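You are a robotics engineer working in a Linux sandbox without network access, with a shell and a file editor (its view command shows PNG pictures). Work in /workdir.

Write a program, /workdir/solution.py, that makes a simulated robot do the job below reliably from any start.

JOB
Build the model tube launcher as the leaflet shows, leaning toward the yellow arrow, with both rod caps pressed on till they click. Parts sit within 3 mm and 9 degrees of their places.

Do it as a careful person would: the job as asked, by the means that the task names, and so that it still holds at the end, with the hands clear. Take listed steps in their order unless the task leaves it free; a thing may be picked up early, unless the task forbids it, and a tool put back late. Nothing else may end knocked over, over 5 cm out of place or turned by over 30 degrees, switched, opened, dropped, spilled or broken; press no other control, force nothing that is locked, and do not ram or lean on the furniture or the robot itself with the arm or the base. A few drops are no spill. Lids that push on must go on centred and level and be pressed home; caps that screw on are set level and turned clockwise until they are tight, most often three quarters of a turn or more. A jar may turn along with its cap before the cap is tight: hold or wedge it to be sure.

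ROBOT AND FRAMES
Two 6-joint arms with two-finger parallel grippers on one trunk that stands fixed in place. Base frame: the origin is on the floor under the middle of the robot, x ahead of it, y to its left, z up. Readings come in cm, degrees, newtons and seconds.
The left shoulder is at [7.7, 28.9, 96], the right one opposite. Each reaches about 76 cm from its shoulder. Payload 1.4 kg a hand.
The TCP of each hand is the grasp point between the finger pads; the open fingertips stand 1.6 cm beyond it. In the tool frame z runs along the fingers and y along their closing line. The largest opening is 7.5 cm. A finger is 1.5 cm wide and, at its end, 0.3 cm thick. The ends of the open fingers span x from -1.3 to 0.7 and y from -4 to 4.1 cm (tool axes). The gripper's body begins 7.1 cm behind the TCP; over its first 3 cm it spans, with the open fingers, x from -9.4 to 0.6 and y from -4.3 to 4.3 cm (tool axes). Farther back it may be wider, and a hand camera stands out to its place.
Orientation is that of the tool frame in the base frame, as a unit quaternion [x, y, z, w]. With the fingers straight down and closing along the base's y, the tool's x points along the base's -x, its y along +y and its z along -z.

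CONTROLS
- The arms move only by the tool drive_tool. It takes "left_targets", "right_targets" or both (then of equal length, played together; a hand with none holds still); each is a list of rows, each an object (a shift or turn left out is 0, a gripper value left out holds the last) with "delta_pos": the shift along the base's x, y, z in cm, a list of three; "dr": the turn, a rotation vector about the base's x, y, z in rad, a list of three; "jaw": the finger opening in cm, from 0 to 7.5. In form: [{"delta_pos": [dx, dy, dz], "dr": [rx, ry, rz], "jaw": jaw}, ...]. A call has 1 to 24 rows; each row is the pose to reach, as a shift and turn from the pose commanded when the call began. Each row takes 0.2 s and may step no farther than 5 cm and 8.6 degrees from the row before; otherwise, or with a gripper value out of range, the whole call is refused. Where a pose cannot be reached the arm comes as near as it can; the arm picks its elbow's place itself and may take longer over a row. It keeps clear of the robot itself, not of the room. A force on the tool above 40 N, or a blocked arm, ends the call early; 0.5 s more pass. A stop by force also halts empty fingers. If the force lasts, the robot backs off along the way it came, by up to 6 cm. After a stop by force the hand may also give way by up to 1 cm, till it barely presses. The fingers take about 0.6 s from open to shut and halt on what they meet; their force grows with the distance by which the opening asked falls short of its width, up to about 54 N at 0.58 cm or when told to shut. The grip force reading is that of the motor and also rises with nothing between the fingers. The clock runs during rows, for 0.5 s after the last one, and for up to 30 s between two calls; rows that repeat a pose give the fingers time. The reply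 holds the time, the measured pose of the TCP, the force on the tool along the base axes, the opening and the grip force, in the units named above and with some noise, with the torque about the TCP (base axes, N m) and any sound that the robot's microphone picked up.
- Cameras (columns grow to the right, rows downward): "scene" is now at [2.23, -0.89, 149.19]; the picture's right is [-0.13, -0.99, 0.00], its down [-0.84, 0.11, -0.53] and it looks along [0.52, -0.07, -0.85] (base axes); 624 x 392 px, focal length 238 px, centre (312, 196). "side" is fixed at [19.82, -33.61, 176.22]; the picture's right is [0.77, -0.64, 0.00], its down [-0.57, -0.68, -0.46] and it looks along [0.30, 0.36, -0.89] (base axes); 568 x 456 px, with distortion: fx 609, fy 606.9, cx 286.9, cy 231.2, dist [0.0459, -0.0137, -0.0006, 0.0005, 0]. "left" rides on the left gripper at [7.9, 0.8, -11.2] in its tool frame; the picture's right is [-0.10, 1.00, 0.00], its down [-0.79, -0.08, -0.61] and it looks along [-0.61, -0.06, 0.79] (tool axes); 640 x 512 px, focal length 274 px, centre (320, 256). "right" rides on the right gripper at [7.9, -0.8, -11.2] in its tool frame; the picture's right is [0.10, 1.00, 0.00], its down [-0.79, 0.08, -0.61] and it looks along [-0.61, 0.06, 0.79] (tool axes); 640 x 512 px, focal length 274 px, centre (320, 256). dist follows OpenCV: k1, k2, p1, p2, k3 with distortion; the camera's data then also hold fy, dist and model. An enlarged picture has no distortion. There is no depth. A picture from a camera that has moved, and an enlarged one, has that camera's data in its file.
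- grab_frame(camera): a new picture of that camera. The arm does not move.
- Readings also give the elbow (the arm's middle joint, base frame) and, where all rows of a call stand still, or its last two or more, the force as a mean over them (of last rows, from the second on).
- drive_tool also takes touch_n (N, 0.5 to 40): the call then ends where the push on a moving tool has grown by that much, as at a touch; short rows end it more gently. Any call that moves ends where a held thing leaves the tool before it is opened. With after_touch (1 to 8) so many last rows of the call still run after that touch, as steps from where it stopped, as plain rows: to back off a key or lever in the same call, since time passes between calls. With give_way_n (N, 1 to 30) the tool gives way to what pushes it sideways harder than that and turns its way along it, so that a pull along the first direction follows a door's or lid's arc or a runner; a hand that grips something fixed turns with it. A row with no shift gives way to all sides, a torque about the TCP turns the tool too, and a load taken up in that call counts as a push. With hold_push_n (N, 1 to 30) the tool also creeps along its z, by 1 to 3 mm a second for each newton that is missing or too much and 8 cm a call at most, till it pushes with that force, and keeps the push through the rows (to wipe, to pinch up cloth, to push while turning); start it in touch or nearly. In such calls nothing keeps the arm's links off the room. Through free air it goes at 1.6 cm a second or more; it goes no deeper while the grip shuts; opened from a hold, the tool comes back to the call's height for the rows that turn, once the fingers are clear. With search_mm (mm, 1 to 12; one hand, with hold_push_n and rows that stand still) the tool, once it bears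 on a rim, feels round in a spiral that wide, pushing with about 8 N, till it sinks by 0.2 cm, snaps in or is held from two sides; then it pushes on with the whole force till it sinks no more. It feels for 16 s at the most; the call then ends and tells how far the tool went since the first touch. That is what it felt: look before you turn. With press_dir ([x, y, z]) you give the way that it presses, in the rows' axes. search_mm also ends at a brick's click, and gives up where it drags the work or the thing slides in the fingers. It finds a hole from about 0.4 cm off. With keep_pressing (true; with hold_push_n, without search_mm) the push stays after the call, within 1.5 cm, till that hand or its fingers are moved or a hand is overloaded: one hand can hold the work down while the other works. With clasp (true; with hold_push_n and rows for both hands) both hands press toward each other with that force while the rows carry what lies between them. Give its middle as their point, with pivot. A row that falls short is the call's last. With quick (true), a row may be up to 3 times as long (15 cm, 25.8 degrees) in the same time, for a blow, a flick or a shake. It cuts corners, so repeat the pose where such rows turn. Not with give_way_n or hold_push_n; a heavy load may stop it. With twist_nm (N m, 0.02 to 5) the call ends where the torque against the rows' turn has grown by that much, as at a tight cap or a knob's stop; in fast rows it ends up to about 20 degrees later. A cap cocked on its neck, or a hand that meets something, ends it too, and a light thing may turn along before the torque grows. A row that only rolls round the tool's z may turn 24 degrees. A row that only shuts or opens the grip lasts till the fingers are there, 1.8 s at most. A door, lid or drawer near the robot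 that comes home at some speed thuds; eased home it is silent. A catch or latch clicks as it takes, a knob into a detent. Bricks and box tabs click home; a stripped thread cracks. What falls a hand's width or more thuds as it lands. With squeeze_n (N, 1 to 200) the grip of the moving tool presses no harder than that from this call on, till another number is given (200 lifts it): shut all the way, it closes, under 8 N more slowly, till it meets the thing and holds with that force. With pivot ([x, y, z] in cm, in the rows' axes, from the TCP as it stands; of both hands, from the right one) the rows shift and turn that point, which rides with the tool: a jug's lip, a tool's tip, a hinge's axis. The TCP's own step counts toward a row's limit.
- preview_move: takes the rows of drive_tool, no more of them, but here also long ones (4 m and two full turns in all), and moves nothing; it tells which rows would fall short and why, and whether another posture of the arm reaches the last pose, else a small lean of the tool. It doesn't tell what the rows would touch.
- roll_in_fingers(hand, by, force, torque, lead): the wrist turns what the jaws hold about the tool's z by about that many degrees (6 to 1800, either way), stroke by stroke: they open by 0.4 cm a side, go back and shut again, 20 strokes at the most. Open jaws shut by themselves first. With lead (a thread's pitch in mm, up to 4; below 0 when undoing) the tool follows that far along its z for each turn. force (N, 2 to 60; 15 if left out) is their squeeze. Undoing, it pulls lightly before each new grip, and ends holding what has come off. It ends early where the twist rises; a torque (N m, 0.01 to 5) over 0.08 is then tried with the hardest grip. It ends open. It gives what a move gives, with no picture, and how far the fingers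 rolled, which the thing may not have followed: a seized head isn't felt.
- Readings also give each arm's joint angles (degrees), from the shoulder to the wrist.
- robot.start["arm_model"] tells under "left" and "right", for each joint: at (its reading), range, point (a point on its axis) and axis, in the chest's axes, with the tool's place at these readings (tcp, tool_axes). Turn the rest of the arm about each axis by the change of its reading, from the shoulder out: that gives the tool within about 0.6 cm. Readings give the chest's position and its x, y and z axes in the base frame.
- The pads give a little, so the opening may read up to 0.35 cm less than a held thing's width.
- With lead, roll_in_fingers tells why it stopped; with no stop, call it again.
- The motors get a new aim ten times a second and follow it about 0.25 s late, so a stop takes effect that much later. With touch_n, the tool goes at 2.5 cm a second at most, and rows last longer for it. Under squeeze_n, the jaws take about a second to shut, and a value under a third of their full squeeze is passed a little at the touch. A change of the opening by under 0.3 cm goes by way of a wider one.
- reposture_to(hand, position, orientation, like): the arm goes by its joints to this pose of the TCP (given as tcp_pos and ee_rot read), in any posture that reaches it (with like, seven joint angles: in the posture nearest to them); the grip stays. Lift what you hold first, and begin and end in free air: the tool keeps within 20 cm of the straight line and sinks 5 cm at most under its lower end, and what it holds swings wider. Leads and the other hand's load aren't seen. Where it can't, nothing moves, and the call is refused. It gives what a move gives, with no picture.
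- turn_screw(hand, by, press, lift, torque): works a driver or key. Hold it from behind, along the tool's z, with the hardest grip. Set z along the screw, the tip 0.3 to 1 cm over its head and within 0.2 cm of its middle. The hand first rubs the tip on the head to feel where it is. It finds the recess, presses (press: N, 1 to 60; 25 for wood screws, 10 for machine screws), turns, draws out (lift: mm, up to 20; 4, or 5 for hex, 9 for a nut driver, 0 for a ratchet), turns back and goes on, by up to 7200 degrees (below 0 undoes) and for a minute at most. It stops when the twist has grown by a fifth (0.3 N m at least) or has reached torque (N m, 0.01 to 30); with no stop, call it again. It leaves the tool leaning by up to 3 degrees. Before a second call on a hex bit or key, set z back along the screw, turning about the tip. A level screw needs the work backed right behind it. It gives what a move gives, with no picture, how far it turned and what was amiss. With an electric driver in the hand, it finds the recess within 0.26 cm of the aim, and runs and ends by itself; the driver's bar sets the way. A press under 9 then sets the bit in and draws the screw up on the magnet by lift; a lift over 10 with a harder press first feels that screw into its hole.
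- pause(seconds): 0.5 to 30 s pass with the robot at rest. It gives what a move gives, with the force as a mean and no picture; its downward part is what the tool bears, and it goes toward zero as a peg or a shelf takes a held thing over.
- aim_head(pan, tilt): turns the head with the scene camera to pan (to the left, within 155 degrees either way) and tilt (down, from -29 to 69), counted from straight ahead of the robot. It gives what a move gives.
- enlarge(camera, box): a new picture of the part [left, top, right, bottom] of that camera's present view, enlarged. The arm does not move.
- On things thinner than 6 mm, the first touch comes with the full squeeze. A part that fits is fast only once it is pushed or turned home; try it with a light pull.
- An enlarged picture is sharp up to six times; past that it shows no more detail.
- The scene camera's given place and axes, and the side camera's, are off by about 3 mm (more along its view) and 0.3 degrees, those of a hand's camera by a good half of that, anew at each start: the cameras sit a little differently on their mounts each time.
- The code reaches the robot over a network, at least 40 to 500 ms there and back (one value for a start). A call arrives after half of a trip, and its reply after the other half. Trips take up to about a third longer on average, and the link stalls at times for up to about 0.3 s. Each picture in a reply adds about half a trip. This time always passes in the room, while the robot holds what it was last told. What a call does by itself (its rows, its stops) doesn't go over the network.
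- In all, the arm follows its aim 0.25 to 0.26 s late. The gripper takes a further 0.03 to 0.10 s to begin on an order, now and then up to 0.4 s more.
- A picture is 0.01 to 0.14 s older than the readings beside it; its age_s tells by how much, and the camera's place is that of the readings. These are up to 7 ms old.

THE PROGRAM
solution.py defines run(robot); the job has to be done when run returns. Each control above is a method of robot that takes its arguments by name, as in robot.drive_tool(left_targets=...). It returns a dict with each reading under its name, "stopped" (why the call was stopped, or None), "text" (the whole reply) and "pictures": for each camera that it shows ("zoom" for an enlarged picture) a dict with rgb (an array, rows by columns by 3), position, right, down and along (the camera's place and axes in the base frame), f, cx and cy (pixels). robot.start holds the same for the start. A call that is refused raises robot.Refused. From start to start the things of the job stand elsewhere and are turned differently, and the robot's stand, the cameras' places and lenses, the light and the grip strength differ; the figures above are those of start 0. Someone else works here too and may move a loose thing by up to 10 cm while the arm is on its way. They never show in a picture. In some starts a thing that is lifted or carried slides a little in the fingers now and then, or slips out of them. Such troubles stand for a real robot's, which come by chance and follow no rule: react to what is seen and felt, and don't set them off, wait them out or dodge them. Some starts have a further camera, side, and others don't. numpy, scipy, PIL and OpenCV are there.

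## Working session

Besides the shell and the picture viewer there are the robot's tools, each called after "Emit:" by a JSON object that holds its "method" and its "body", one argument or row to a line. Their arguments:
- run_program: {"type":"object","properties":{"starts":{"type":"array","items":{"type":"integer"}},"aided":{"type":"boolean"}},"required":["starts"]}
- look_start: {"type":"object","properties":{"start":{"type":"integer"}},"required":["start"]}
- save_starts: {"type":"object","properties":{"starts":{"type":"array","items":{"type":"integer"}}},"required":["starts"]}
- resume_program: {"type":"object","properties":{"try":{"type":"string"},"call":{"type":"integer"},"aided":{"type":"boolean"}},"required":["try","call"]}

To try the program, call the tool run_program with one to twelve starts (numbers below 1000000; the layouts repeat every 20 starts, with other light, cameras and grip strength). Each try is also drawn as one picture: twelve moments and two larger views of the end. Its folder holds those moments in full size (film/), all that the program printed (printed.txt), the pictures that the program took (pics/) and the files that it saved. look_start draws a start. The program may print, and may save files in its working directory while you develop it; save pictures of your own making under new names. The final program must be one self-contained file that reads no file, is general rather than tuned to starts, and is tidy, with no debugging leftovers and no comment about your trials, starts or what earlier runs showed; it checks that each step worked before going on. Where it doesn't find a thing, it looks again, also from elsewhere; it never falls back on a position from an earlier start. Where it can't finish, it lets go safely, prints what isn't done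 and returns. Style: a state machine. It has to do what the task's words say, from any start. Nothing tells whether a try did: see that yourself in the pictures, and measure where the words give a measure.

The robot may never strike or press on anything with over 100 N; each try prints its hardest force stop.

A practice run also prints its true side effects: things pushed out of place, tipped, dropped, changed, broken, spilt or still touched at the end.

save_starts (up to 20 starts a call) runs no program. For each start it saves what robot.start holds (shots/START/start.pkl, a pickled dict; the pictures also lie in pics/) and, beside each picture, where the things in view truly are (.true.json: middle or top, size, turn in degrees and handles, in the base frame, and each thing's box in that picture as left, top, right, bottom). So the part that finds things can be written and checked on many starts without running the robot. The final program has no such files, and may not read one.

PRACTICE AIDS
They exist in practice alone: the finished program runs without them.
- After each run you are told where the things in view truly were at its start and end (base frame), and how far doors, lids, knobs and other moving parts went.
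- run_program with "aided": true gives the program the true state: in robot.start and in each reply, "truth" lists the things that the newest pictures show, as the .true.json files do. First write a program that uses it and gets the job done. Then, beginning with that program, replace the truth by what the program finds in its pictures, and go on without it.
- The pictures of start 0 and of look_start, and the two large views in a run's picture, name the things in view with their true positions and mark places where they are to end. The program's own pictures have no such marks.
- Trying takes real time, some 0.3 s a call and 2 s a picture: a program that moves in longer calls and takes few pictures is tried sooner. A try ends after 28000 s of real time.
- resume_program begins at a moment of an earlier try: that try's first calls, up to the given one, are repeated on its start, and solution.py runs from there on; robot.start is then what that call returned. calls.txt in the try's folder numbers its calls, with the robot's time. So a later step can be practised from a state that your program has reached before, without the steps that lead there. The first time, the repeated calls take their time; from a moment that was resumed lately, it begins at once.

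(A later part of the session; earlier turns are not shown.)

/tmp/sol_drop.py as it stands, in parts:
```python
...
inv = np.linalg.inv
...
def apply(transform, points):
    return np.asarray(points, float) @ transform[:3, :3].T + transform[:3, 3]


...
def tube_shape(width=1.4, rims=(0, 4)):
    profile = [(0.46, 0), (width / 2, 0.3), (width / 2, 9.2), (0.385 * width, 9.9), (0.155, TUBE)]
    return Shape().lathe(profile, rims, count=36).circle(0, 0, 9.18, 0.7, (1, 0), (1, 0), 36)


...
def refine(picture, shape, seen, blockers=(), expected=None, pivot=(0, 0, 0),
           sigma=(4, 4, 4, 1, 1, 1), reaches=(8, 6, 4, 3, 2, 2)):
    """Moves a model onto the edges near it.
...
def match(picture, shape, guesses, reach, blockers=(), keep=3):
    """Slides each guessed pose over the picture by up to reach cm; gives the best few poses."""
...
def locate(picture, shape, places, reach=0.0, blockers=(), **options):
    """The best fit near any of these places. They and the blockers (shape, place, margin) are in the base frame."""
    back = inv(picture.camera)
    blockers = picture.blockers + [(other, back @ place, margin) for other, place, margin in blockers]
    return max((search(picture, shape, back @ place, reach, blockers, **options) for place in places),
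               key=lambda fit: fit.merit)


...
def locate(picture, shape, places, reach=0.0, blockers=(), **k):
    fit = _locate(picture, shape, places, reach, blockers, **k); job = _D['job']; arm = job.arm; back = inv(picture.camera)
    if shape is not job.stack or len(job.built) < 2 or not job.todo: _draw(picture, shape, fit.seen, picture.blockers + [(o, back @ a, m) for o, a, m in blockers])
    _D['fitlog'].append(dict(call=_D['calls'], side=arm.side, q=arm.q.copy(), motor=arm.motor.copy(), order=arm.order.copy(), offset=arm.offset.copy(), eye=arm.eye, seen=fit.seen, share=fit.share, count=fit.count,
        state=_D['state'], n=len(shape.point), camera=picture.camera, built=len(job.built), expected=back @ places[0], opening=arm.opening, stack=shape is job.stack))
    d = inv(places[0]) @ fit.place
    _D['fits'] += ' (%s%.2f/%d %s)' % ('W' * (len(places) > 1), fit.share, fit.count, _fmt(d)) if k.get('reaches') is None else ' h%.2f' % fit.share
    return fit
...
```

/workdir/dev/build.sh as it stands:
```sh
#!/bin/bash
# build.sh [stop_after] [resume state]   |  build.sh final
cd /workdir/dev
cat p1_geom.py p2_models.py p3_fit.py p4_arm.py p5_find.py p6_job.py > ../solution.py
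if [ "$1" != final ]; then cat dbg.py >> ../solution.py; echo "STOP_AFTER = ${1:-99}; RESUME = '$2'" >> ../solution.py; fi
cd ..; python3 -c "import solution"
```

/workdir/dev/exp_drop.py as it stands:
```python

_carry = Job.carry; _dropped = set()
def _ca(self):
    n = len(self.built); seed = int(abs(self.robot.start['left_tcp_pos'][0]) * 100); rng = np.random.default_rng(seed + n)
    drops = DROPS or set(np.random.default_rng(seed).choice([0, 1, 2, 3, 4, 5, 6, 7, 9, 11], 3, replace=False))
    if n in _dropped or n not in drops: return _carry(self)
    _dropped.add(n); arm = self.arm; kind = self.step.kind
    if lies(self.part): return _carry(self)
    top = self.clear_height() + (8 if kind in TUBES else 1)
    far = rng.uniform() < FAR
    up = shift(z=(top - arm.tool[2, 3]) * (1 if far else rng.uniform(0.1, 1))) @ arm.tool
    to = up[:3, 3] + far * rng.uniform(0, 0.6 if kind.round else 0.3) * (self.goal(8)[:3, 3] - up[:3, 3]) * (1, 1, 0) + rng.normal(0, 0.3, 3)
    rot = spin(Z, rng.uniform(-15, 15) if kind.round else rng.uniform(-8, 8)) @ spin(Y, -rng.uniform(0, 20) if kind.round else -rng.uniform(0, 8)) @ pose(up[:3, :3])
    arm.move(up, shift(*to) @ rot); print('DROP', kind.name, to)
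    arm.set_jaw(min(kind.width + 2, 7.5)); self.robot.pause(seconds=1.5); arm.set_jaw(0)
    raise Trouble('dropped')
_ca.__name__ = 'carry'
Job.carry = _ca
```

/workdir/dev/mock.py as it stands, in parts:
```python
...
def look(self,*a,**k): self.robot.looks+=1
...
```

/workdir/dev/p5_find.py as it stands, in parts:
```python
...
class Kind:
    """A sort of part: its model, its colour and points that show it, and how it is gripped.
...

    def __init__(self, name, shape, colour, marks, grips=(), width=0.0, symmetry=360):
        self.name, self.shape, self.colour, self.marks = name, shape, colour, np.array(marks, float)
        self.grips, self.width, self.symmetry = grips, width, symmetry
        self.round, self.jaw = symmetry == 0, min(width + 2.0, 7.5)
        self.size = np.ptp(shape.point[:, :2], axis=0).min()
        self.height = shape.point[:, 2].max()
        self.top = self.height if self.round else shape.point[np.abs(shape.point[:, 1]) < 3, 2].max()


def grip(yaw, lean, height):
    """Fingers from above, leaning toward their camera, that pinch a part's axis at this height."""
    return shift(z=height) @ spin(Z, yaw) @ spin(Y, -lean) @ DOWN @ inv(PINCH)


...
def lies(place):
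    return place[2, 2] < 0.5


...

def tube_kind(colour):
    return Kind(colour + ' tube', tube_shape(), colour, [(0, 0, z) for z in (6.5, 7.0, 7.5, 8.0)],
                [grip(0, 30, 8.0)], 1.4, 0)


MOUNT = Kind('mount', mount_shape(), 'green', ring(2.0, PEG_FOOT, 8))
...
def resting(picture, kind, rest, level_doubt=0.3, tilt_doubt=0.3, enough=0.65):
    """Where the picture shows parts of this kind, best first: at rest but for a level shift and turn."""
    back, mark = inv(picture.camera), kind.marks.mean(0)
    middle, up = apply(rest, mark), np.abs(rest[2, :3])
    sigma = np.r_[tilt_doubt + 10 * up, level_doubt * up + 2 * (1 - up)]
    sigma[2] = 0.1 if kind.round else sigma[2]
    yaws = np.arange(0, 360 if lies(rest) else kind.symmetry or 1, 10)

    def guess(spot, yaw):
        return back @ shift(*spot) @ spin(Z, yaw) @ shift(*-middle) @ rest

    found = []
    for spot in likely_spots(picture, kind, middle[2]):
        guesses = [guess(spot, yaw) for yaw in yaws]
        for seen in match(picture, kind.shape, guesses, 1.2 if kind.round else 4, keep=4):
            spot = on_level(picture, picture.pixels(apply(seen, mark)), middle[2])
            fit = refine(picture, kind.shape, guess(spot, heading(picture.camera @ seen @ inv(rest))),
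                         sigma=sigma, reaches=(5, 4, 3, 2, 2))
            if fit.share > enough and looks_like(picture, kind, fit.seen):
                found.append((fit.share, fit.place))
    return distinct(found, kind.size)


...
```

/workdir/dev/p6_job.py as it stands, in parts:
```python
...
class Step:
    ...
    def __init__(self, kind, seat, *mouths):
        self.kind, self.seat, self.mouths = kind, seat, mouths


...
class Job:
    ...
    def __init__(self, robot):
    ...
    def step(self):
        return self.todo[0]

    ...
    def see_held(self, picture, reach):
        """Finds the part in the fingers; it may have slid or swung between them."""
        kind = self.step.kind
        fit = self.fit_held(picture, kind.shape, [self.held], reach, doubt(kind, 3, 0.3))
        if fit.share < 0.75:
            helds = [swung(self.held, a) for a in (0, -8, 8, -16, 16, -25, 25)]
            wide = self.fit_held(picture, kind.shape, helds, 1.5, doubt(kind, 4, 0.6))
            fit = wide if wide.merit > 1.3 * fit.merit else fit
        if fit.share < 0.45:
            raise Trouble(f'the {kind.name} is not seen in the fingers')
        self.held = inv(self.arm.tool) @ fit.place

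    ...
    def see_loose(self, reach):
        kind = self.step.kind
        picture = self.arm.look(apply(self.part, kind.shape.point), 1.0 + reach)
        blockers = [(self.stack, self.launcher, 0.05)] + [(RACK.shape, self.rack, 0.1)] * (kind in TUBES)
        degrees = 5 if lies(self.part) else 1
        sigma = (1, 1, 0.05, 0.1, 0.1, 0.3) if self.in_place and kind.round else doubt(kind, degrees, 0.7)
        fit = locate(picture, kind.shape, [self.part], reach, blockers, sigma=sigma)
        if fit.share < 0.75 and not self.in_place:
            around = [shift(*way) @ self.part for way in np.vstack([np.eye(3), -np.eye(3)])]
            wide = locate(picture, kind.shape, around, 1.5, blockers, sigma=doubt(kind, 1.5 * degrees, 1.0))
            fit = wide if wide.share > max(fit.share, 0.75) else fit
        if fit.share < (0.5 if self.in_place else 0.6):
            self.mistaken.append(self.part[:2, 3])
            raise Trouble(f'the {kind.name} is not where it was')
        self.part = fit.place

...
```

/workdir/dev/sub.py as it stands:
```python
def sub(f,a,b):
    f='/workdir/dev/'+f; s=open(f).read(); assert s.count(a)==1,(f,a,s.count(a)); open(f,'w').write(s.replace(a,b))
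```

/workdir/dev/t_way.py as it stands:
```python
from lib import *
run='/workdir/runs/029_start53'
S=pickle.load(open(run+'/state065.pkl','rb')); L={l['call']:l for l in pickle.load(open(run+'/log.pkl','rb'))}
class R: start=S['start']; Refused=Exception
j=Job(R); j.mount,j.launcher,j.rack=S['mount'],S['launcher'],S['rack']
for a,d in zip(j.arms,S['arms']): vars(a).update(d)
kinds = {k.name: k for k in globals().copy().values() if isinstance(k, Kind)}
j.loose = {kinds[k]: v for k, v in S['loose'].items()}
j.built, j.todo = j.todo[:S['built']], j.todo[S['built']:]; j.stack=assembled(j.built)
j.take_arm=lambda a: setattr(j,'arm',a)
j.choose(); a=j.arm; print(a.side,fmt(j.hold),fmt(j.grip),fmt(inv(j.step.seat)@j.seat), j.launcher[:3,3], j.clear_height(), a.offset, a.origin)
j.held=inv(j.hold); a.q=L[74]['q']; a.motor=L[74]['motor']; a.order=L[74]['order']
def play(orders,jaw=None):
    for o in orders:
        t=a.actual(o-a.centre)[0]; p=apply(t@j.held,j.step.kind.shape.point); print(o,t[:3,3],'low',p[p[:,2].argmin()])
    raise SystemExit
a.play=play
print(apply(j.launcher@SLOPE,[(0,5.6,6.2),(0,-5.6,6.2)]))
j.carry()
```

```bash
cd /workdir/dev; python3 - <<'E'
from sub import sub
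sub('p5_find.py','''    def __init__(self, name, shape, colour, marks, grips=(), width=0.0, symmetry=360):
        self.name, self.shape, self.colour, self.marks = name, shape, colour, np.array(marks, float)
        self.grips, self.width, self.symmetry = grips, width, symmetry
''','''    def __init__(self, name, shape, colour, marks, grips=(), width=0.0, symmetry=360, lying_shape=None):
        self.name, self.shape, self.colour, self.marks = name, shape, colour, np.array(marks, float)
        self.grips, self.width, self.symmetry, self.lying_shape = grips, width, symmetry, lying_shape or shape
''')
sub('p5_find.py','''shape.point[np.abs(shape.point[:, 1]) < 3, 2].max()

''','''shape.point[np.abs(shape.point[:, 1]) < 3, 2].max()

    def shape_at(self, place):
        return self.lying_shape if lies(place) else self.shape

''')
sub('p5_find.py','''def tube_kind(colour):
    return Kind(colour + ' tube', tube_shape(), colour, [(0, 0, z) for z in (6.5, 7.0, 7.5, 8.0)],
                [grip(0, 30, 8.0)], 1.4, 0)
''','''def tube_kind(colour):
    """A tube has flats; lying on one, it looks thinner."""
    return Kind(colour + ' tube', tube_shape(), colour, [(0, 0, z) for z in (6.5, 7.0, 7.5, 8.0)],
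                [grip(0, 30, 8.0)], 1.4, 0, tube_shape(1.32))
''')
sub('p5_find.py','''    back, mark = inv(picture.camera), kind.marks.mean(0)
''','''    back, shape, mark = inv(picture.camera), kind.shape_at(rest), kind.marks.mean(0)
''')
sub('p5_find.py',"match(picture, kind.shape, guesses, 1.2","match(picture, shape, guesses, 1.2")
sub('p5_find.py',"fit = refine(picture, kind.shape, guess(","fit = refine(picture, shape, guess(")
sub('p6_job.py','''        kind = self.step.kind
        picture = self.arm.look(apply(self.part, kind.shape.point), 1.0 + reach)
''','''        kind, shape = self.step.kind, self.step.kind.shape_at(self.part)
        picture = self.arm.look(apply(self.part, shape.point), 1.0 + reach)
''')
sub('p6_job.py',"fit = locate(picture, kind.shape, [self.part], reach, blockers, sigma=sigma)","fit = locate(picture, shape, [self.part], reach, blockers, sigma=sigma)")
sub('p6_job.py',"wide = locate(picture, kind.shape, around, 1.5,","wide = locate(picture, shape, around, 1.5,")
E
python3 mock.py 0 | cut -c1-220; python3 t_way.py 2>&1 | head -24
```

```text
cradle left [60. 22. 75.] q [  6.  70.  42.  60.  71. -83.] seat q [ 30.  54.  63.  52.  73. -58.] 14 6 139
breech plate left [52. 22. 75.] q [  9.  54.  75.  49.  75. -80.] seat q [ 37.  36.  96.  19.  93. -56.] 29 15 268
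spacer right [ 44. -10.  75.] q [ 30.  36. 107.  14. 102.  28.] seat q [ 52.  46.  78.  19. 127.  39.] 44 23 418
spacer right [ 44. -16.  75.] q [ 23.  32. 115.  10.  99.  21.] seat q [ 42.  30. 108.   1. 121.  30.] 57 31 534
guide plate left [43. 22. 75.] q [ 11.  37. 106.  34.  75. -78.] seat q [ 39.  30.  96.  25.  93. -55.] 71 38 683
rod cap right [ 44. -21.  75.] q [ 15.  30. 121.   5.  96.  13.] seat q [ 51.  46.  81.  32. 129.  39.] 88 45 837
rod cap right [ 44. -26.  75.] q [  6.  29. 123.   3.  92.   5.] seat q [ 44.  28. 109.   6. 115.  32.] 103 52 969
red tube right [ 52. -12.  75.] q [ 24.  37.  90.  25. 102.  21.] seat q [ 52.  35.  89.  15. 130.  36.] 117 61 1099
blue tube right [ 52. -17.  75.] q [18. 34. 96. 22. 99. 16.] seat q [ 49.  30.  97.  10. 128.  34.] 132 70 1238
red tube right [ 58. -12.  75.] q [ 21.  50.  68.  34. 100.  18.] seat q [ 47.  26. 104.   6. 127.  31.] 147 79 1381
blue tube right [ 52. -22.  75.] q [ 12.  31. 100.  19.  96.  10.] seat q [ 55.  33.  95.  13. 132.  39.] 161 88 1524
red tube right [ 58. -17.  75.] q [16. 46. 75. 30. 98. 14.] seat q [ 52.  28. 103.   8. 130.  37.] 176 97 1669
blue tube right [ 58. -22.  75.] q [10. 43. 80. 27. 95.  9.] seat q [ 50.  24. 110.   3. 129.  34.] 191 106 1819
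Done. The cradle is 0.0 degrees off the arrow.
204 110 1963 {'left': array([-37.,  -9.,  38.,  19.,  71., -83.]), 'right': array([-41., -18.,  45.,   1.,  81., -55.])} {'left': array([ 41.,  70., 111.,  81.,  94.,  33.]), 'right': array([ 61.,  50., 123.,  77., 136.,
[[29.0, -47.0, 99.0], [31.9, -37.1, 98.5], [34.7, -27.7, 97.9], [36.4, -21.9, 97.6], [38.7, -14.2, 97.2], [40.5, -7.9, 96.9], [41.8, -3.5, 96.6], [42.5, -1.0, 96.5], [42.6, -0.6, 96.5], [42.6, -0.6, 94.1], [43.2, -0.7, 9
left [-0.   5.  18.5] r [119.3 119.3 -15.7] [-2.8  5.  22.2] r [116.8 114.7  -7. ] [0. 0. 0.] r [ 0. -0.  0.] [48.6   2.55 79.15] 89.23623297340411 [ 0.    0.    0.   -2.97 -0.87 -2.93] [-0.98 -0.09 -0.13]
[[45.96  8.16 87.12]
 [46.09 -3.04 87.18]]
[  7.79  70.37  33.2   68.39  77.01 -80.18] [60.57 22.56 80.27] low [58.18 28.42 78.02]
[  7.79  63.63  40.35  67.76  77.01 -80.18] [59.47 22.71 82.96] low [57.09 28.57 80.7 ]
[  7.79  58.61  44.47  71.35  77.01 -80.18] [57.23 23.02 85.23] low [54.53 16.26 83.05]
[  7.79  54.64  46.83  73.    77.01 -80.18] [56.21 23.16 87.47] low [53.51 16.4  85.29]
[  7.79  51.58  47.99  74.93  77.01 -80.18] [55.33 23.28 89.43] low [52.62 16.52 87.26]
[  7.79  49.34  48.37  76.81  77.01 -80.18] [54.6  23.38 91.04] low [51.9  16.62 88.87]
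[  7.79  47.84  46.31  78.38  77.01 -80.18] [54.79 23.35 93.23] low [52.16 16.59 91.  ]
[  7.79  46.98  46.15  79.41  77.01 -80.18] [54.45 23.4  93.97] low [51.81 16.63 91.74]
[  7.79  46.7   46.07  79.77  77.01 -80.18] [54.33 23.42 94.22] low [51.7  16.65 91.98]
[  8.21  46.9   47.98  77.25  78.06 -79.46] [54.66 23.31 93.26] low [52.09 16.56 90.91]
[ 11.55  40.39  59.56  69.    79.02 -75.89] [53.4  20.84 93.32] low [50.96 14.07 90.88]
[ 15.    35.72  67.9   62.49  80.2  -72.34] [52.14 18.41 93.26] low [49.83 11.62 90.77]
[ 18.53  32.11  74.29  57.03  81.68 -68.84] [50.93 16.06 93.23] low [48.73  9.25 90.68]
[ 22.05  29.36  79.2   52.42  83.4  -65.46] [49.78 13.82 93.2 ] low [47.69  6.99 90.61]
[ 25.47  27.33  82.94  48.57  85.27 -62.31] [48.69 11.71 93.18] low [46.58 17.49 90.5 ]
[ 28.69  25.89  85.7   45.39  87.22 -59.44] [47.7   9.77 93.18] low [45.65 15.53 90.41]
[ 31.64  24.94  87.68  42.83  89.13 -56.91] [46.81  8.03 93.17] low [44.82 13.78 90.34]
[ 34.23  24.38  89.02  40.81  90.91 -54.75] [46.03  6.51 93.18] low [44.09 12.24 90.28]
[ 36.42  24.08  89.88  39.28  92.49 -52.98] [45.38  5.23 93.18] low [43.49 10.96 90.23]
[ 38.16  23.97  90.4   38.16  93.78 -51.61] [44.86  4.22 93.19] low [43.    9.94 90.2 ]
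[ 39.41  23.95  90.68  37.41  94.73 -50.63] [44.48  3.49 93.2 ] low [42.66  9.2  90.18]
```

```bash
cd /workdir/dev; ./build.sh 99; cat exp_drop.py >> ../solution.py; echo "DROPS = (); FAR = 0.3" >> ../solution.py; cd ..; python3 -c "import solution"
```

```text
(no output)
```

Emit:
{"method": "run_program", "body": {
  "starts": [49,51,53,55,56]
}}

```text
start 49: the program ran to its end; ended at 1220 s after 476 calls; force stops 0; side effects: none; picture: runs/034_start49/film.png
truly, at the start (base frame, cm): launcher cradle middle [59.6, 22.0, 78.4], turned -90.0 degrees; breech plate middle [51.9, 22.0, 75.5], turned -90.0 degrees; spacer middle [44.0, -10.0, 76.1], turned -90.0 degrees; spacer middle [44.0, -15.5, 76.1], turned -90.0 degrees; guide plate middle [43.1, 22.0, 75.3], turned -90.0 degrees; red launch tube middle [58.0, -12.0, 80.3], turned -90.0 degrees; blue launch tube middle [58.0, -21.6, 80.3], turned -90.0 degrees; red launch tube middle [58.0, -16.8, 80.3], turned -90.0 degrees; blue launch tube middle [52.0, -16.8, 80.3], turned -90.0 degrees; red launch tube middle [52.0, -12.0, 80.3], turned -90.0 degrees; blue launch tube middle [52.0, -21.6, 80.3], turned -90.0 degrees; rod cap middle [44.0, -21.0, 75.6], turned -90.0 degrees; rod cap middle [44.0, -26.5, 75.6], turned -90.0 degrees; teal t-shirt middle [44.8, -40.5, 76.2], its own corners (two of the hem, then the upper outer ends) [[49.9, -38.2, 74.3], [44.4, -41.1, 74.2], [41.6, -34.3, 74.1], [49.2, -52.0, 74.1]], the middle of its top edge [40.3, -44.0, 74.2], 22% lying open; launcher mount middle [48.5, 3.0, 77.7], turned -90.0 degrees; launcher board middle [51.5, 3.0, 75.5], turned -90.0 degrees
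truly, at the end (base frame, cm): launcher cradle middle [47.7, 3.0, 82.9], turned -90.0 degrees; breech plate middle [48.2, 3.0, 82.3], turned -90.0 degrees; spacer middle [47.4, 8.6, 84.1], turned -108.0 degrees; spacer middle [47.3, -2.6, 84.1], turned -88.0 degrees; guide plate middle [46.6, 2.9, 85.7], turned -90.0 degrees; red launch tube middle [47.4, 5.9, 87.3], turned -90.0 degrees; blue launch tube middle [44.6, 0.0, 86.1], turned -91.0 degrees; red launch tube middle [44.6, 3.0, 86.1], turned 118.0 degrees; blue launch tube middle [47.4, 2.9, 87.3], turned -90.0 degrees; red launch tube middle [47.3, -0.1, 87.3], turned 118.0 degrees; blue launch tube middle [44.7, 5.9, 86.1], turned -90.0 degrees; rod cap middle [46.1, 8.6, 87.1], turned -91.0 degrees; rod cap middle [46.0, -2.6, 87.1], turned -90.0 degrees; orange t-shirt middle [46.7, 46.5, 76.5], its own corners (two of the hem, then the upper outer ends) [[45.2, 42.7, 74.2], [50.2, 46.7, 77.9], [57.4, 48.7, 75.8], [36.2, 41.3, 74.1]], the middle of its top edge [52.0, 58.4, 74.5], 22% lying open; teal t-shirt middle [44.8, -40.5, 76.2], its own corners (two of the hem, then the upper outer ends) [[49.9, -38.2, 74.3], [44.4, -41.1, 74.2], [41.6, -34.3, 74.1], [49.2, -52.0, 74.1]], the middle of its top edge [40.3, -44.0, 74.2], 22% lying open
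Trouble: dropped
Trouble: the red tube is not in its place
Trouble: dropped
Trouble: the red tube is not in its place
Trouble: the right arm has no straight way to its goal
Done. The cradle is 0.0 degrees off the arrow.

start 51: the program ran to its end; ended at 1031 s after 464 calls; force stops 0; side effects: none; picture: runs/034_start51/film.png
truly, at the start (base frame, cm): launcher cradle middle [59.6, 22.0, 78.4], turned -90.0 degrees; breech plate middle [51.9, 22.0, 75.5], turned -90.0 degrees; spacer middle [44.0, -10.0, 76.1], turned -90.0 degrees; spacer middle [44.0, -15.5, 76.1], turned -90.0 degrees; guide plate middle [43.1, 22.0, 75.3], turned -90.0 degrees; red launch tube middle [58.0, -12.0, 80.3], turned -90.0 degrees; blue launch tube middle [58.0, -21.6, 80.3], turned -90.0 degrees; red launch tube middle [58.0, -16.8, 80.3], turned -90.0 degrees; blue launch tube middle [52.0, -16.8, 80.3], turned -90.0 degrees; red launch tube middle [52.0, -12.0, 80.3], turned -90.0 degrees; blue launch tube middle [52.0, -21.6, 80.3], turned -90.0 degrees; rod cap middle [44.0, -21.0, 75.6], turned -90.0 degrees; rod cap middle [44.0, -26.5, 75.6], turned -90.0 degrees; teal t-shirt middle [44.8, -40.5, 76.2], its own corners (two of the hem, then the upper outer ends) [[49.9, -38.2, 74.3], [44.4, -41.1, 74.2], [41.6, -34.3, 74.1], [49.2, -52.0, 74.1]], the middle of its top edge [40.3, -44.0, 74.2], 22% lying open; launcher mount middle [48.5, 3.0, 77.7], turned -90.0 degrees; launcher board middle [51.5, 3.0, 75.5], turned -90.0 degrees
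truly, at the end (base frame, cm): launcher cradle middle [47.7, 3.0, 82.9], turned -89.0 degrees; breech plate middle [48.2, 3.1, 82.3], turned -89.0 degrees; spacer middle [47.3, 8.6, 84.1], turned -87.0 degrees; spacer middle [47.4, -2.5, 84.1], turned -84.0 degrees; guide plate middle [46.6, 3.0, 85.7], turned -89.0 degrees; red launch tube middle [44.7, 3.0, 86.1], turned 119.0 degrees; blue launch tube middle [44.7, 0.0, 86.1], turned -90.0 degrees; red launch tube middle [47.4, 0.1, 87.3], turned -91.0 degrees; blue launch tube middle [47.4, 3.0, 87.3], turned -90.0 degrees; red launch tube middle [47.4, 6.0, 87.3], turned -89.0 degrees; blue launch tube middle [44.6, 6.0, 86.1], turned -89.0 degrees; rod cap middle [46.0, 8.6, 87.1], turned -90.0 degrees; rod cap middle [46.1, -2.6, 87.1], turned -91.0 degrees; teal t-shirt middle [44.8, -40.5, 76.2], its own corners (two of the hem, then the upper outer ends) [[49.9, -38.2, 74.3], [44.4, -41.1, 74.2], [41.6, -34.3, 74.1], [49.2, -52.0, 74.1]], the middle of its top edge [40.3, -44.0, 74.2], 22% lying open; orange t-shirt middle [46.7, 46.5, 76.5], its own corners (two of the hem, then the upper outer ends) [[45.2, 42.7, 74.2], [50.2, 46.7, 77.9], [57.4, 48.7, 75.8], [36.2, 41.3, 74.1]], the middle of its top edge [52.0, 58.4, 74.5], 22% lying open
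Trouble: dropped
Trouble: the breech plate is not in its place
Trouble: dropped
Trouble: the spacer is not in its place
Trouble: the guide plate is not where it was
Trouble: dropped
Trouble: the red tube is not in its place
Trouble: the red tube is not where it was
Done. The cradle is 0.2 degrees off the arrow.

start 53: the program ran to its end; ended at 944 s after 443 calls; force stops 0; side effects: none; picture: runs/034_start53/film.png
truly, at the start (base frame, cm): launcher cradle middle [59.6, 22.0, 78.4], turned -90.0 degrees; breech plate middle [51.9, 22.0, 75.5], turned -90.0 degrees; spacer middle [44.0, -10.0, 76.1], turned -90.0 degrees; spacer middle [44.0, -15.5, 76.1], turned -90.0 degrees; guide plate middle [43.1, 22.0, 75.3], turned -90.0 degrees; red launch tube middle [58.0, -12.0, 80.3], turned -90.0 degrees; blue launch tube middle [58.0, -21.6, 80.3], turned -90.0 degrees; red launch tube middle [58.0, -16.8, 80.3], turned -90.0 degrees; blue launch tube middle [52.0, -16.8, 80.3], turned -90.0 degrees; red launch tube middle [52.0, -12.0, 80.3], turned -90.0 degrees; blue launch tube middle [52.0, -21.6, 80.3], turned -90.0 degrees; rod cap middle [44.0, -21.0, 75.6], turned -90.0 degrees; rod cap middle [44.0, -26.5, 75.6], turned -90.0 degrees; launcher mount middle [48.5, 3.0, 77.7], turned -90.0 degrees; teal t-shirt middle [44.8, -40.5, 76.2], its own corners (two of the hem, then the upper outer ends) [[49.9, -38.2, 74.3], [44.4, -41.1, 74.2], [41.6, -34.3, 74.1], [49.2, -52.0, 74.1]], the middle of its top edge [40.3, -44.0, 74.2], 22% lying open; launcher board middle [51.5, 3.0, 75.5], turned -90.0 degrees
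truly, at the end (base frame, cm): launcher cradle middle [47.7, 3.0, 82.9], turned -90.0 degrees; breech plate middle [48.2, 2.9, 82.3], turned -90.0 degrees; spacer middle [47.3, 8.6, 84.1], turned -94.0 degrees; spacer middle [47.4, -2.6, 84.1], turned -81.0 degrees; guide plate middle [46.6, 2.9, 85.7], turned -90.0 degrees; red launch tube middle [47.4, -0.1, 87.3], turned -90.0 degrees; blue launch tube middle [44.7, -0.1, 86.1], turned -88.0 degrees; red launch tube middle [44.7, 2.9, 86.1], turned -88.0 degrees; blue launch tube middle [47.4, 2.9, 87.3], turned -90.0 degrees; red launch tube middle [47.3, 5.9, 87.3], turned -90.0 degrees; blue launch tube middle [44.7, 5.9, 86.1], turned -90.0 degrees; rod cap middle [46.1, -2.6, 87.1], turned -93.0 degrees; rod cap middle [46.0, 8.6, 87.1], turned -90.0 degrees; teal t-shirt middle [44.8, -40.5, 76.2], its own corners (two of the hem, then the upper outer ends) [[49.9, -38.2, 74.3], [44.4, -41.1, 74.2], [41.6, -34.3, 74.1], [49.2, -52.0, 74.1]], the middle of its top edge [40.3, -44.0, 74.2], 22% lying open; orange t-shirt middle [46.7, 46.5, 76.5], its own corners (two of the hem, then the upper outer ends) [[45.2, 42.7, 74.2], [50.2, 46.7, 77.9], [57.4, 48.7, 75.8], [36.2, 41.3, 74.1]], the middle of its top edge [52.0, 58.4, 74.5], 22% lying open
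Trouble: dropped
Trouble: the cradle is not in its place
Trouble: the fingers do not get round the cradle
Trouble: dropped
Trouble: the spacer is not in its place
Trouble: dropped
Trouble: the rod cap is not in its place
Done. The cradle is 0.1 degrees off the arrow.

start 55: the program ran to its end; ended at 381 s after 109 calls; force stops 0; side effects: none; picture: runs/034_start55/film.png
truly, at the start (base frame, cm): launcher cradle middle [59.6, 22.0, 78.4], turned -90.0 degrees; breech plate middle [51.9, 22.0, 75.5], turned -90.0 degrees; spacer middle [44.0, -10.0, 76.1], turned -90.0 degrees; spacer middle [44.0, -15.5, 76.1], turned -90.0 degrees; guide plate middle [43.1, 22.0, 75.3], turned -90.0 degrees; red launch tube middle [58.0, -12.0, 80.3], turned -90.0 degrees; blue launch tube middle [58.0, -21.6, 80.3], turned -90.0 degrees; red launch tube middle [58.0, -16.8, 80.3], turned -90.0 degrees; blue launch tube middle [52.0, -16.8, 80.3], turned -90.0 degrees; red launch tube middle [52.0, -12.0, 80.3], turned -90.0 degrees; blue launch tube middle [52.0, -21.6, 80.3], turned -90.0 degrees; rod cap middle [44.0, -21.0, 75.6], turned -90.0 degrees; rod cap middle [44.0, -26.5, 75.6], turned -90.0 degrees; launcher mount middle [48.5, 3.0, 77.7], turned -90.0 degrees; launcher board middle [51.5, 3.0, 75.5], turned -90.0 degrees; teal t-shirt middle [44.8, -40.5, 76.2], its own corners (two of the hem, then the upper outer ends) [[49.9, -38.2, 74.3], [44.4, -41.1, 74.2], [41.6, -34.3, 74.1], [49.2, -52.0, 74.1]], the middle of its top edge [40.3, -44.0, 74.2], 22% lying open
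truly, at the end (base frame, cm): launcher cradle middle [63.7, 22.3, 78.2], turned -83.0 degrees; breech plate middle [51.9, 22.0, 75.5], turned -90.0 degrees; spacer middle [44.0, -10.0, 76.1], turned -90.0 degrees; spacer middle [44.0, -15.5, 76.1], turned -90.0 degrees; guide plate middle [43.1, 22.0, 75.3], turned -90.0 degrees; red launch tube middle [58.0, -12.0, 80.3], turned -90.0 degrees; blue launch tube middle [58.0, -21.6, 80.3], turned -90.0 degrees; red launch tube middle [58.0, -16.8, 80.3], turned -90.0 degrees; blue launch tube middle [52.0, -16.8, 80.3], turned -90.0 degrees; red launch tube middle [52.0, -12.0, 80.3], turned -90.0 degrees; blue launch tube middle [52.0, -21.6, 80.3], turned -90.0 degrees; rod cap middle [44.0, -21.0, 75.6], turned -90.0 degrees; rod cap middle [44.0, -26.5, 75.6], turned -90.0 degrees; teal t-shirt middle [44.8, -40.5, 76.2], its own corners (two of the hem, then the upper outer ends) [[49.9, -38.2, 74.3], [44.4, -41.1, 74.2], [41.6, -34.3, 74.1], [49.2, -52.0, 74.1]], the middle of its top edge [40.3, -44.0, 74.2], 22% lying open; orange t-shirt middle [46.7, 46.5, 76.5], its own corners (two of the hem, then the upper outer ends) [[45.2, 42.7, 74.2], [50.2, 46.7, 77.9], [57.4, 48.7, 75.8], [36.2, 41.3, 74.1]], the middle of its top edge [52.0, 58.4, 74.5], 22% lying open
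le: the right arm has no straight way to its goal
Trouble: the right arm has no straight way to its goal
Trouble: the right arm has no straight way to its goal
Trouble: the right arm has no straight way to its goal
Trouble: the right arm has no straight way to its goal
Trouble: the right arm has no straight way to its goal
Trouble: the right arm has no straight way to its goal
Not done: cradle, breech plate, spacer, spacer, guide plate, rod cap, rod cap, red tube, blue tube, red tube, blue tube,

start 56: the program ran to its end; ended at 1097 s after 516 calls; force stops 1, the hardest at 40 N; side effects: none; picture: runs/034_start56/film.png
truly, at the start (base frame, cm): launcher cradle middle [59.6, 22.0, 78.4], turned -90.0 degrees; breech plate middle [51.9, 22.0, 75.5], turned -90.0 degrees; spacer middle [44.0, -10.0, 76.1], turned -90.0 degrees; spacer middle [44.0, -15.5, 76.1], turned -90.0 degrees; guide plate middle [43.1, 22.0, 75.3], turned -90.0 degrees; red launch tube middle [58.0, -12.0, 80.3], turned -90.0 degrees; blue launch tube middle [58.0, -21.6, 80.3], turned -90.0 degrees; red launch tube middle [58.0, -16.8, 80.3], turned -90.0 degrees; blue launch tube middle [52.0, -16.8, 80.3], turned -90.0 degrees; red launch tube middle [52.0, -12.0, 80.3], turned -90.0 degrees; blue launch tube middle [52.0, -21.6, 80.3], turned -90.0 degrees; rod cap middle [44.0, -21.0, 75.6], turned -90.0 degrees; rod cap middle [44.0, -26.5, 75.6], turned -90.0 degrees; launcher mount middle [48.5, 3.0, 77.7], turned -90.0 degrees; launcher board middle [51.5, 3.0, 75.5], turned -90.0 degrees; teal t-shirt middle [44.8, -40.5, 76.2], its own corners (two of the hem, then the upper outer ends) [[49.9, -38.2, 74.3], [44.4, -41.1, 74.2], [41.6, -34.3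, 74.1], [49.2, -52.0, 74.1]], the middle of its top edge [40.3, -44.0, 74.2], 22% lying open
truly, at the end (base frame, cm): launcher cradle middle [47.8, 3.0, 82.9], turned -90.0 degrees; breech plate middle [48.3, 2.9, 82.3], turned -90.0 degrees; spacer middle [47.5, 8.6, 84.1], turned -88.0 degrees; spacer middle [47.4, -2.6, 84.1], turned -94.0 degrees; guide plate middle [46.7, 3.0, 85.7], turned -90.0 degrees; red launch tube middle [47.4, -0.1, 87.3], turned -90.0 degrees; blue launch tube middle [44.7, 0.0, 86.1], turned -91.0 degrees; red launch tube middle [44.7, 3.0, 86.1], turned -88.0 degrees; blue launch tube middle [47.5, 3.0, 87.3], turned -90.0 degrees; red launch tube middle [47.5, 5.9, 87.3], turned -91.0 degrees; blue launch tube middle [44.8, 6.0, 86.1], turned -91.0 degrees; rod cap middle [46.2, 8.6, 87.1], turned -90.0 degrees; rod cap middle [46.1, -2.6, 87.1], turned -97.0 degrees; teal t-shirt middle [44.8, -40.5, 76.2], its own corners (two of the hem, then the upper outer ends) [[49.9, -38.2, 74.3], [44.4, -41.1, 74.2], [41.6, -34.3, 74.1], [49.2, -52.0, 74.1]], the middle of its top edge [40.3, -44.0, 74.2], 22% lying open; orange t-shirt middle [46.7, 46.5, 76.5], its own corners (two of the hem, then the upper outer ends) [[45.2, 42.7, 74.2], [50.2, 46.7, 77.9], [57.4, 48.7, 75.8], [36.2, 41.3, 74.1]], the middle of its top edge [52.0, 58.4, 74.5], 22% lying open
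 tool; the commanded pose is now th
Trouble: the cradle is not in its place
Trouble: the fingers do not get round the breech plate
Trouble: the breech plate does not go in
Trouble: the breech plate does not go in
Trouble: the left arm stopped: stopped in row 7 (left hand): the force on the tool passed its limit at 40 N (the reading
Trouble: dropped
Trouble: the guide plate is not in its place
Trouble: dropped
Trouble: the rod cap is not in its place
Done. The cradle is 0.7 degrees off the arrow.
```

```bash
cd /workdir; ls; ls dev; ls runs | tail -20; wc -l dev/p*.py
```

```text
dev
pics
runs
shots
solution.py
start0
summ.py
summ.txt
ana1.py
ana2.py
ana2b.py
ana3.py
ana3b.py
ana5.py
ana6.py
ana7.py
base.py
bias.py
build.sh
cal1.py
cal2.py
cal3.py
dbg.py
exp1.py
exp2.py
exp3.py
exp4.py
exp5.py
exp6.py
exp_drop.py
exp_lag.py
exp_lean.py
fake.py
fr.py
fr2.py
fr3.py
gam.py
gam2.py
gam3.py
geo0.py
geo1.py
geo2.py
geo3.py
geo4.py
jl.py
kin2.py
kin_test.py
lib.py
mock.py
models_par.py
mont.py
old
ov.py
p1_geom.py
p2_models.py
p3_fit.py
p4_arm.py
p5_find.py
p6_job.py
photo1.py
play.py
play2.py
plot.py
pr.py
probe.py
raw.py
rec.py
sl.py
slides.py
st.py
sub.py
t_b42.py
t_blue.py
t_cap.py
t_check.py
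t_choose.py
t_close.py
t_cr.py
t_fall.py
t_find.py
t_held.py
t_held2.py
t_lean.py
t_lean2.py
t_look.py
t_nose.py
t_reach.py
t_see.py
t_sv.py
t_tail.py
t_w.py
t_way.py
t_way2.py
t_x.py
tail.py
tail2.py
tail3.py
tb.py
x1.py
027_start45
028_start40
028_start41
028_start42
028_start43
029_start49
029_start50
029_start51
029_start52
029_start53
029_start54
030_start53
031_start53
032_start53
033_start53
034_start49
034_start51
034_start53
034_start55
034_start56
  200 dev/p1_geom.py
   94 dev/p2_models.py
  185 dev/p3_fit.py
  255 dev/p4_arm.py
  184 dev/p5_find.py
  622 dev/p6_job.py
   35 dev/photo1.py
   25 dev/play.py
   28 dev/play2.py
   11 dev/plot.py
    9 dev/pr.py
   16 dev/probe.py
 1664 total
```

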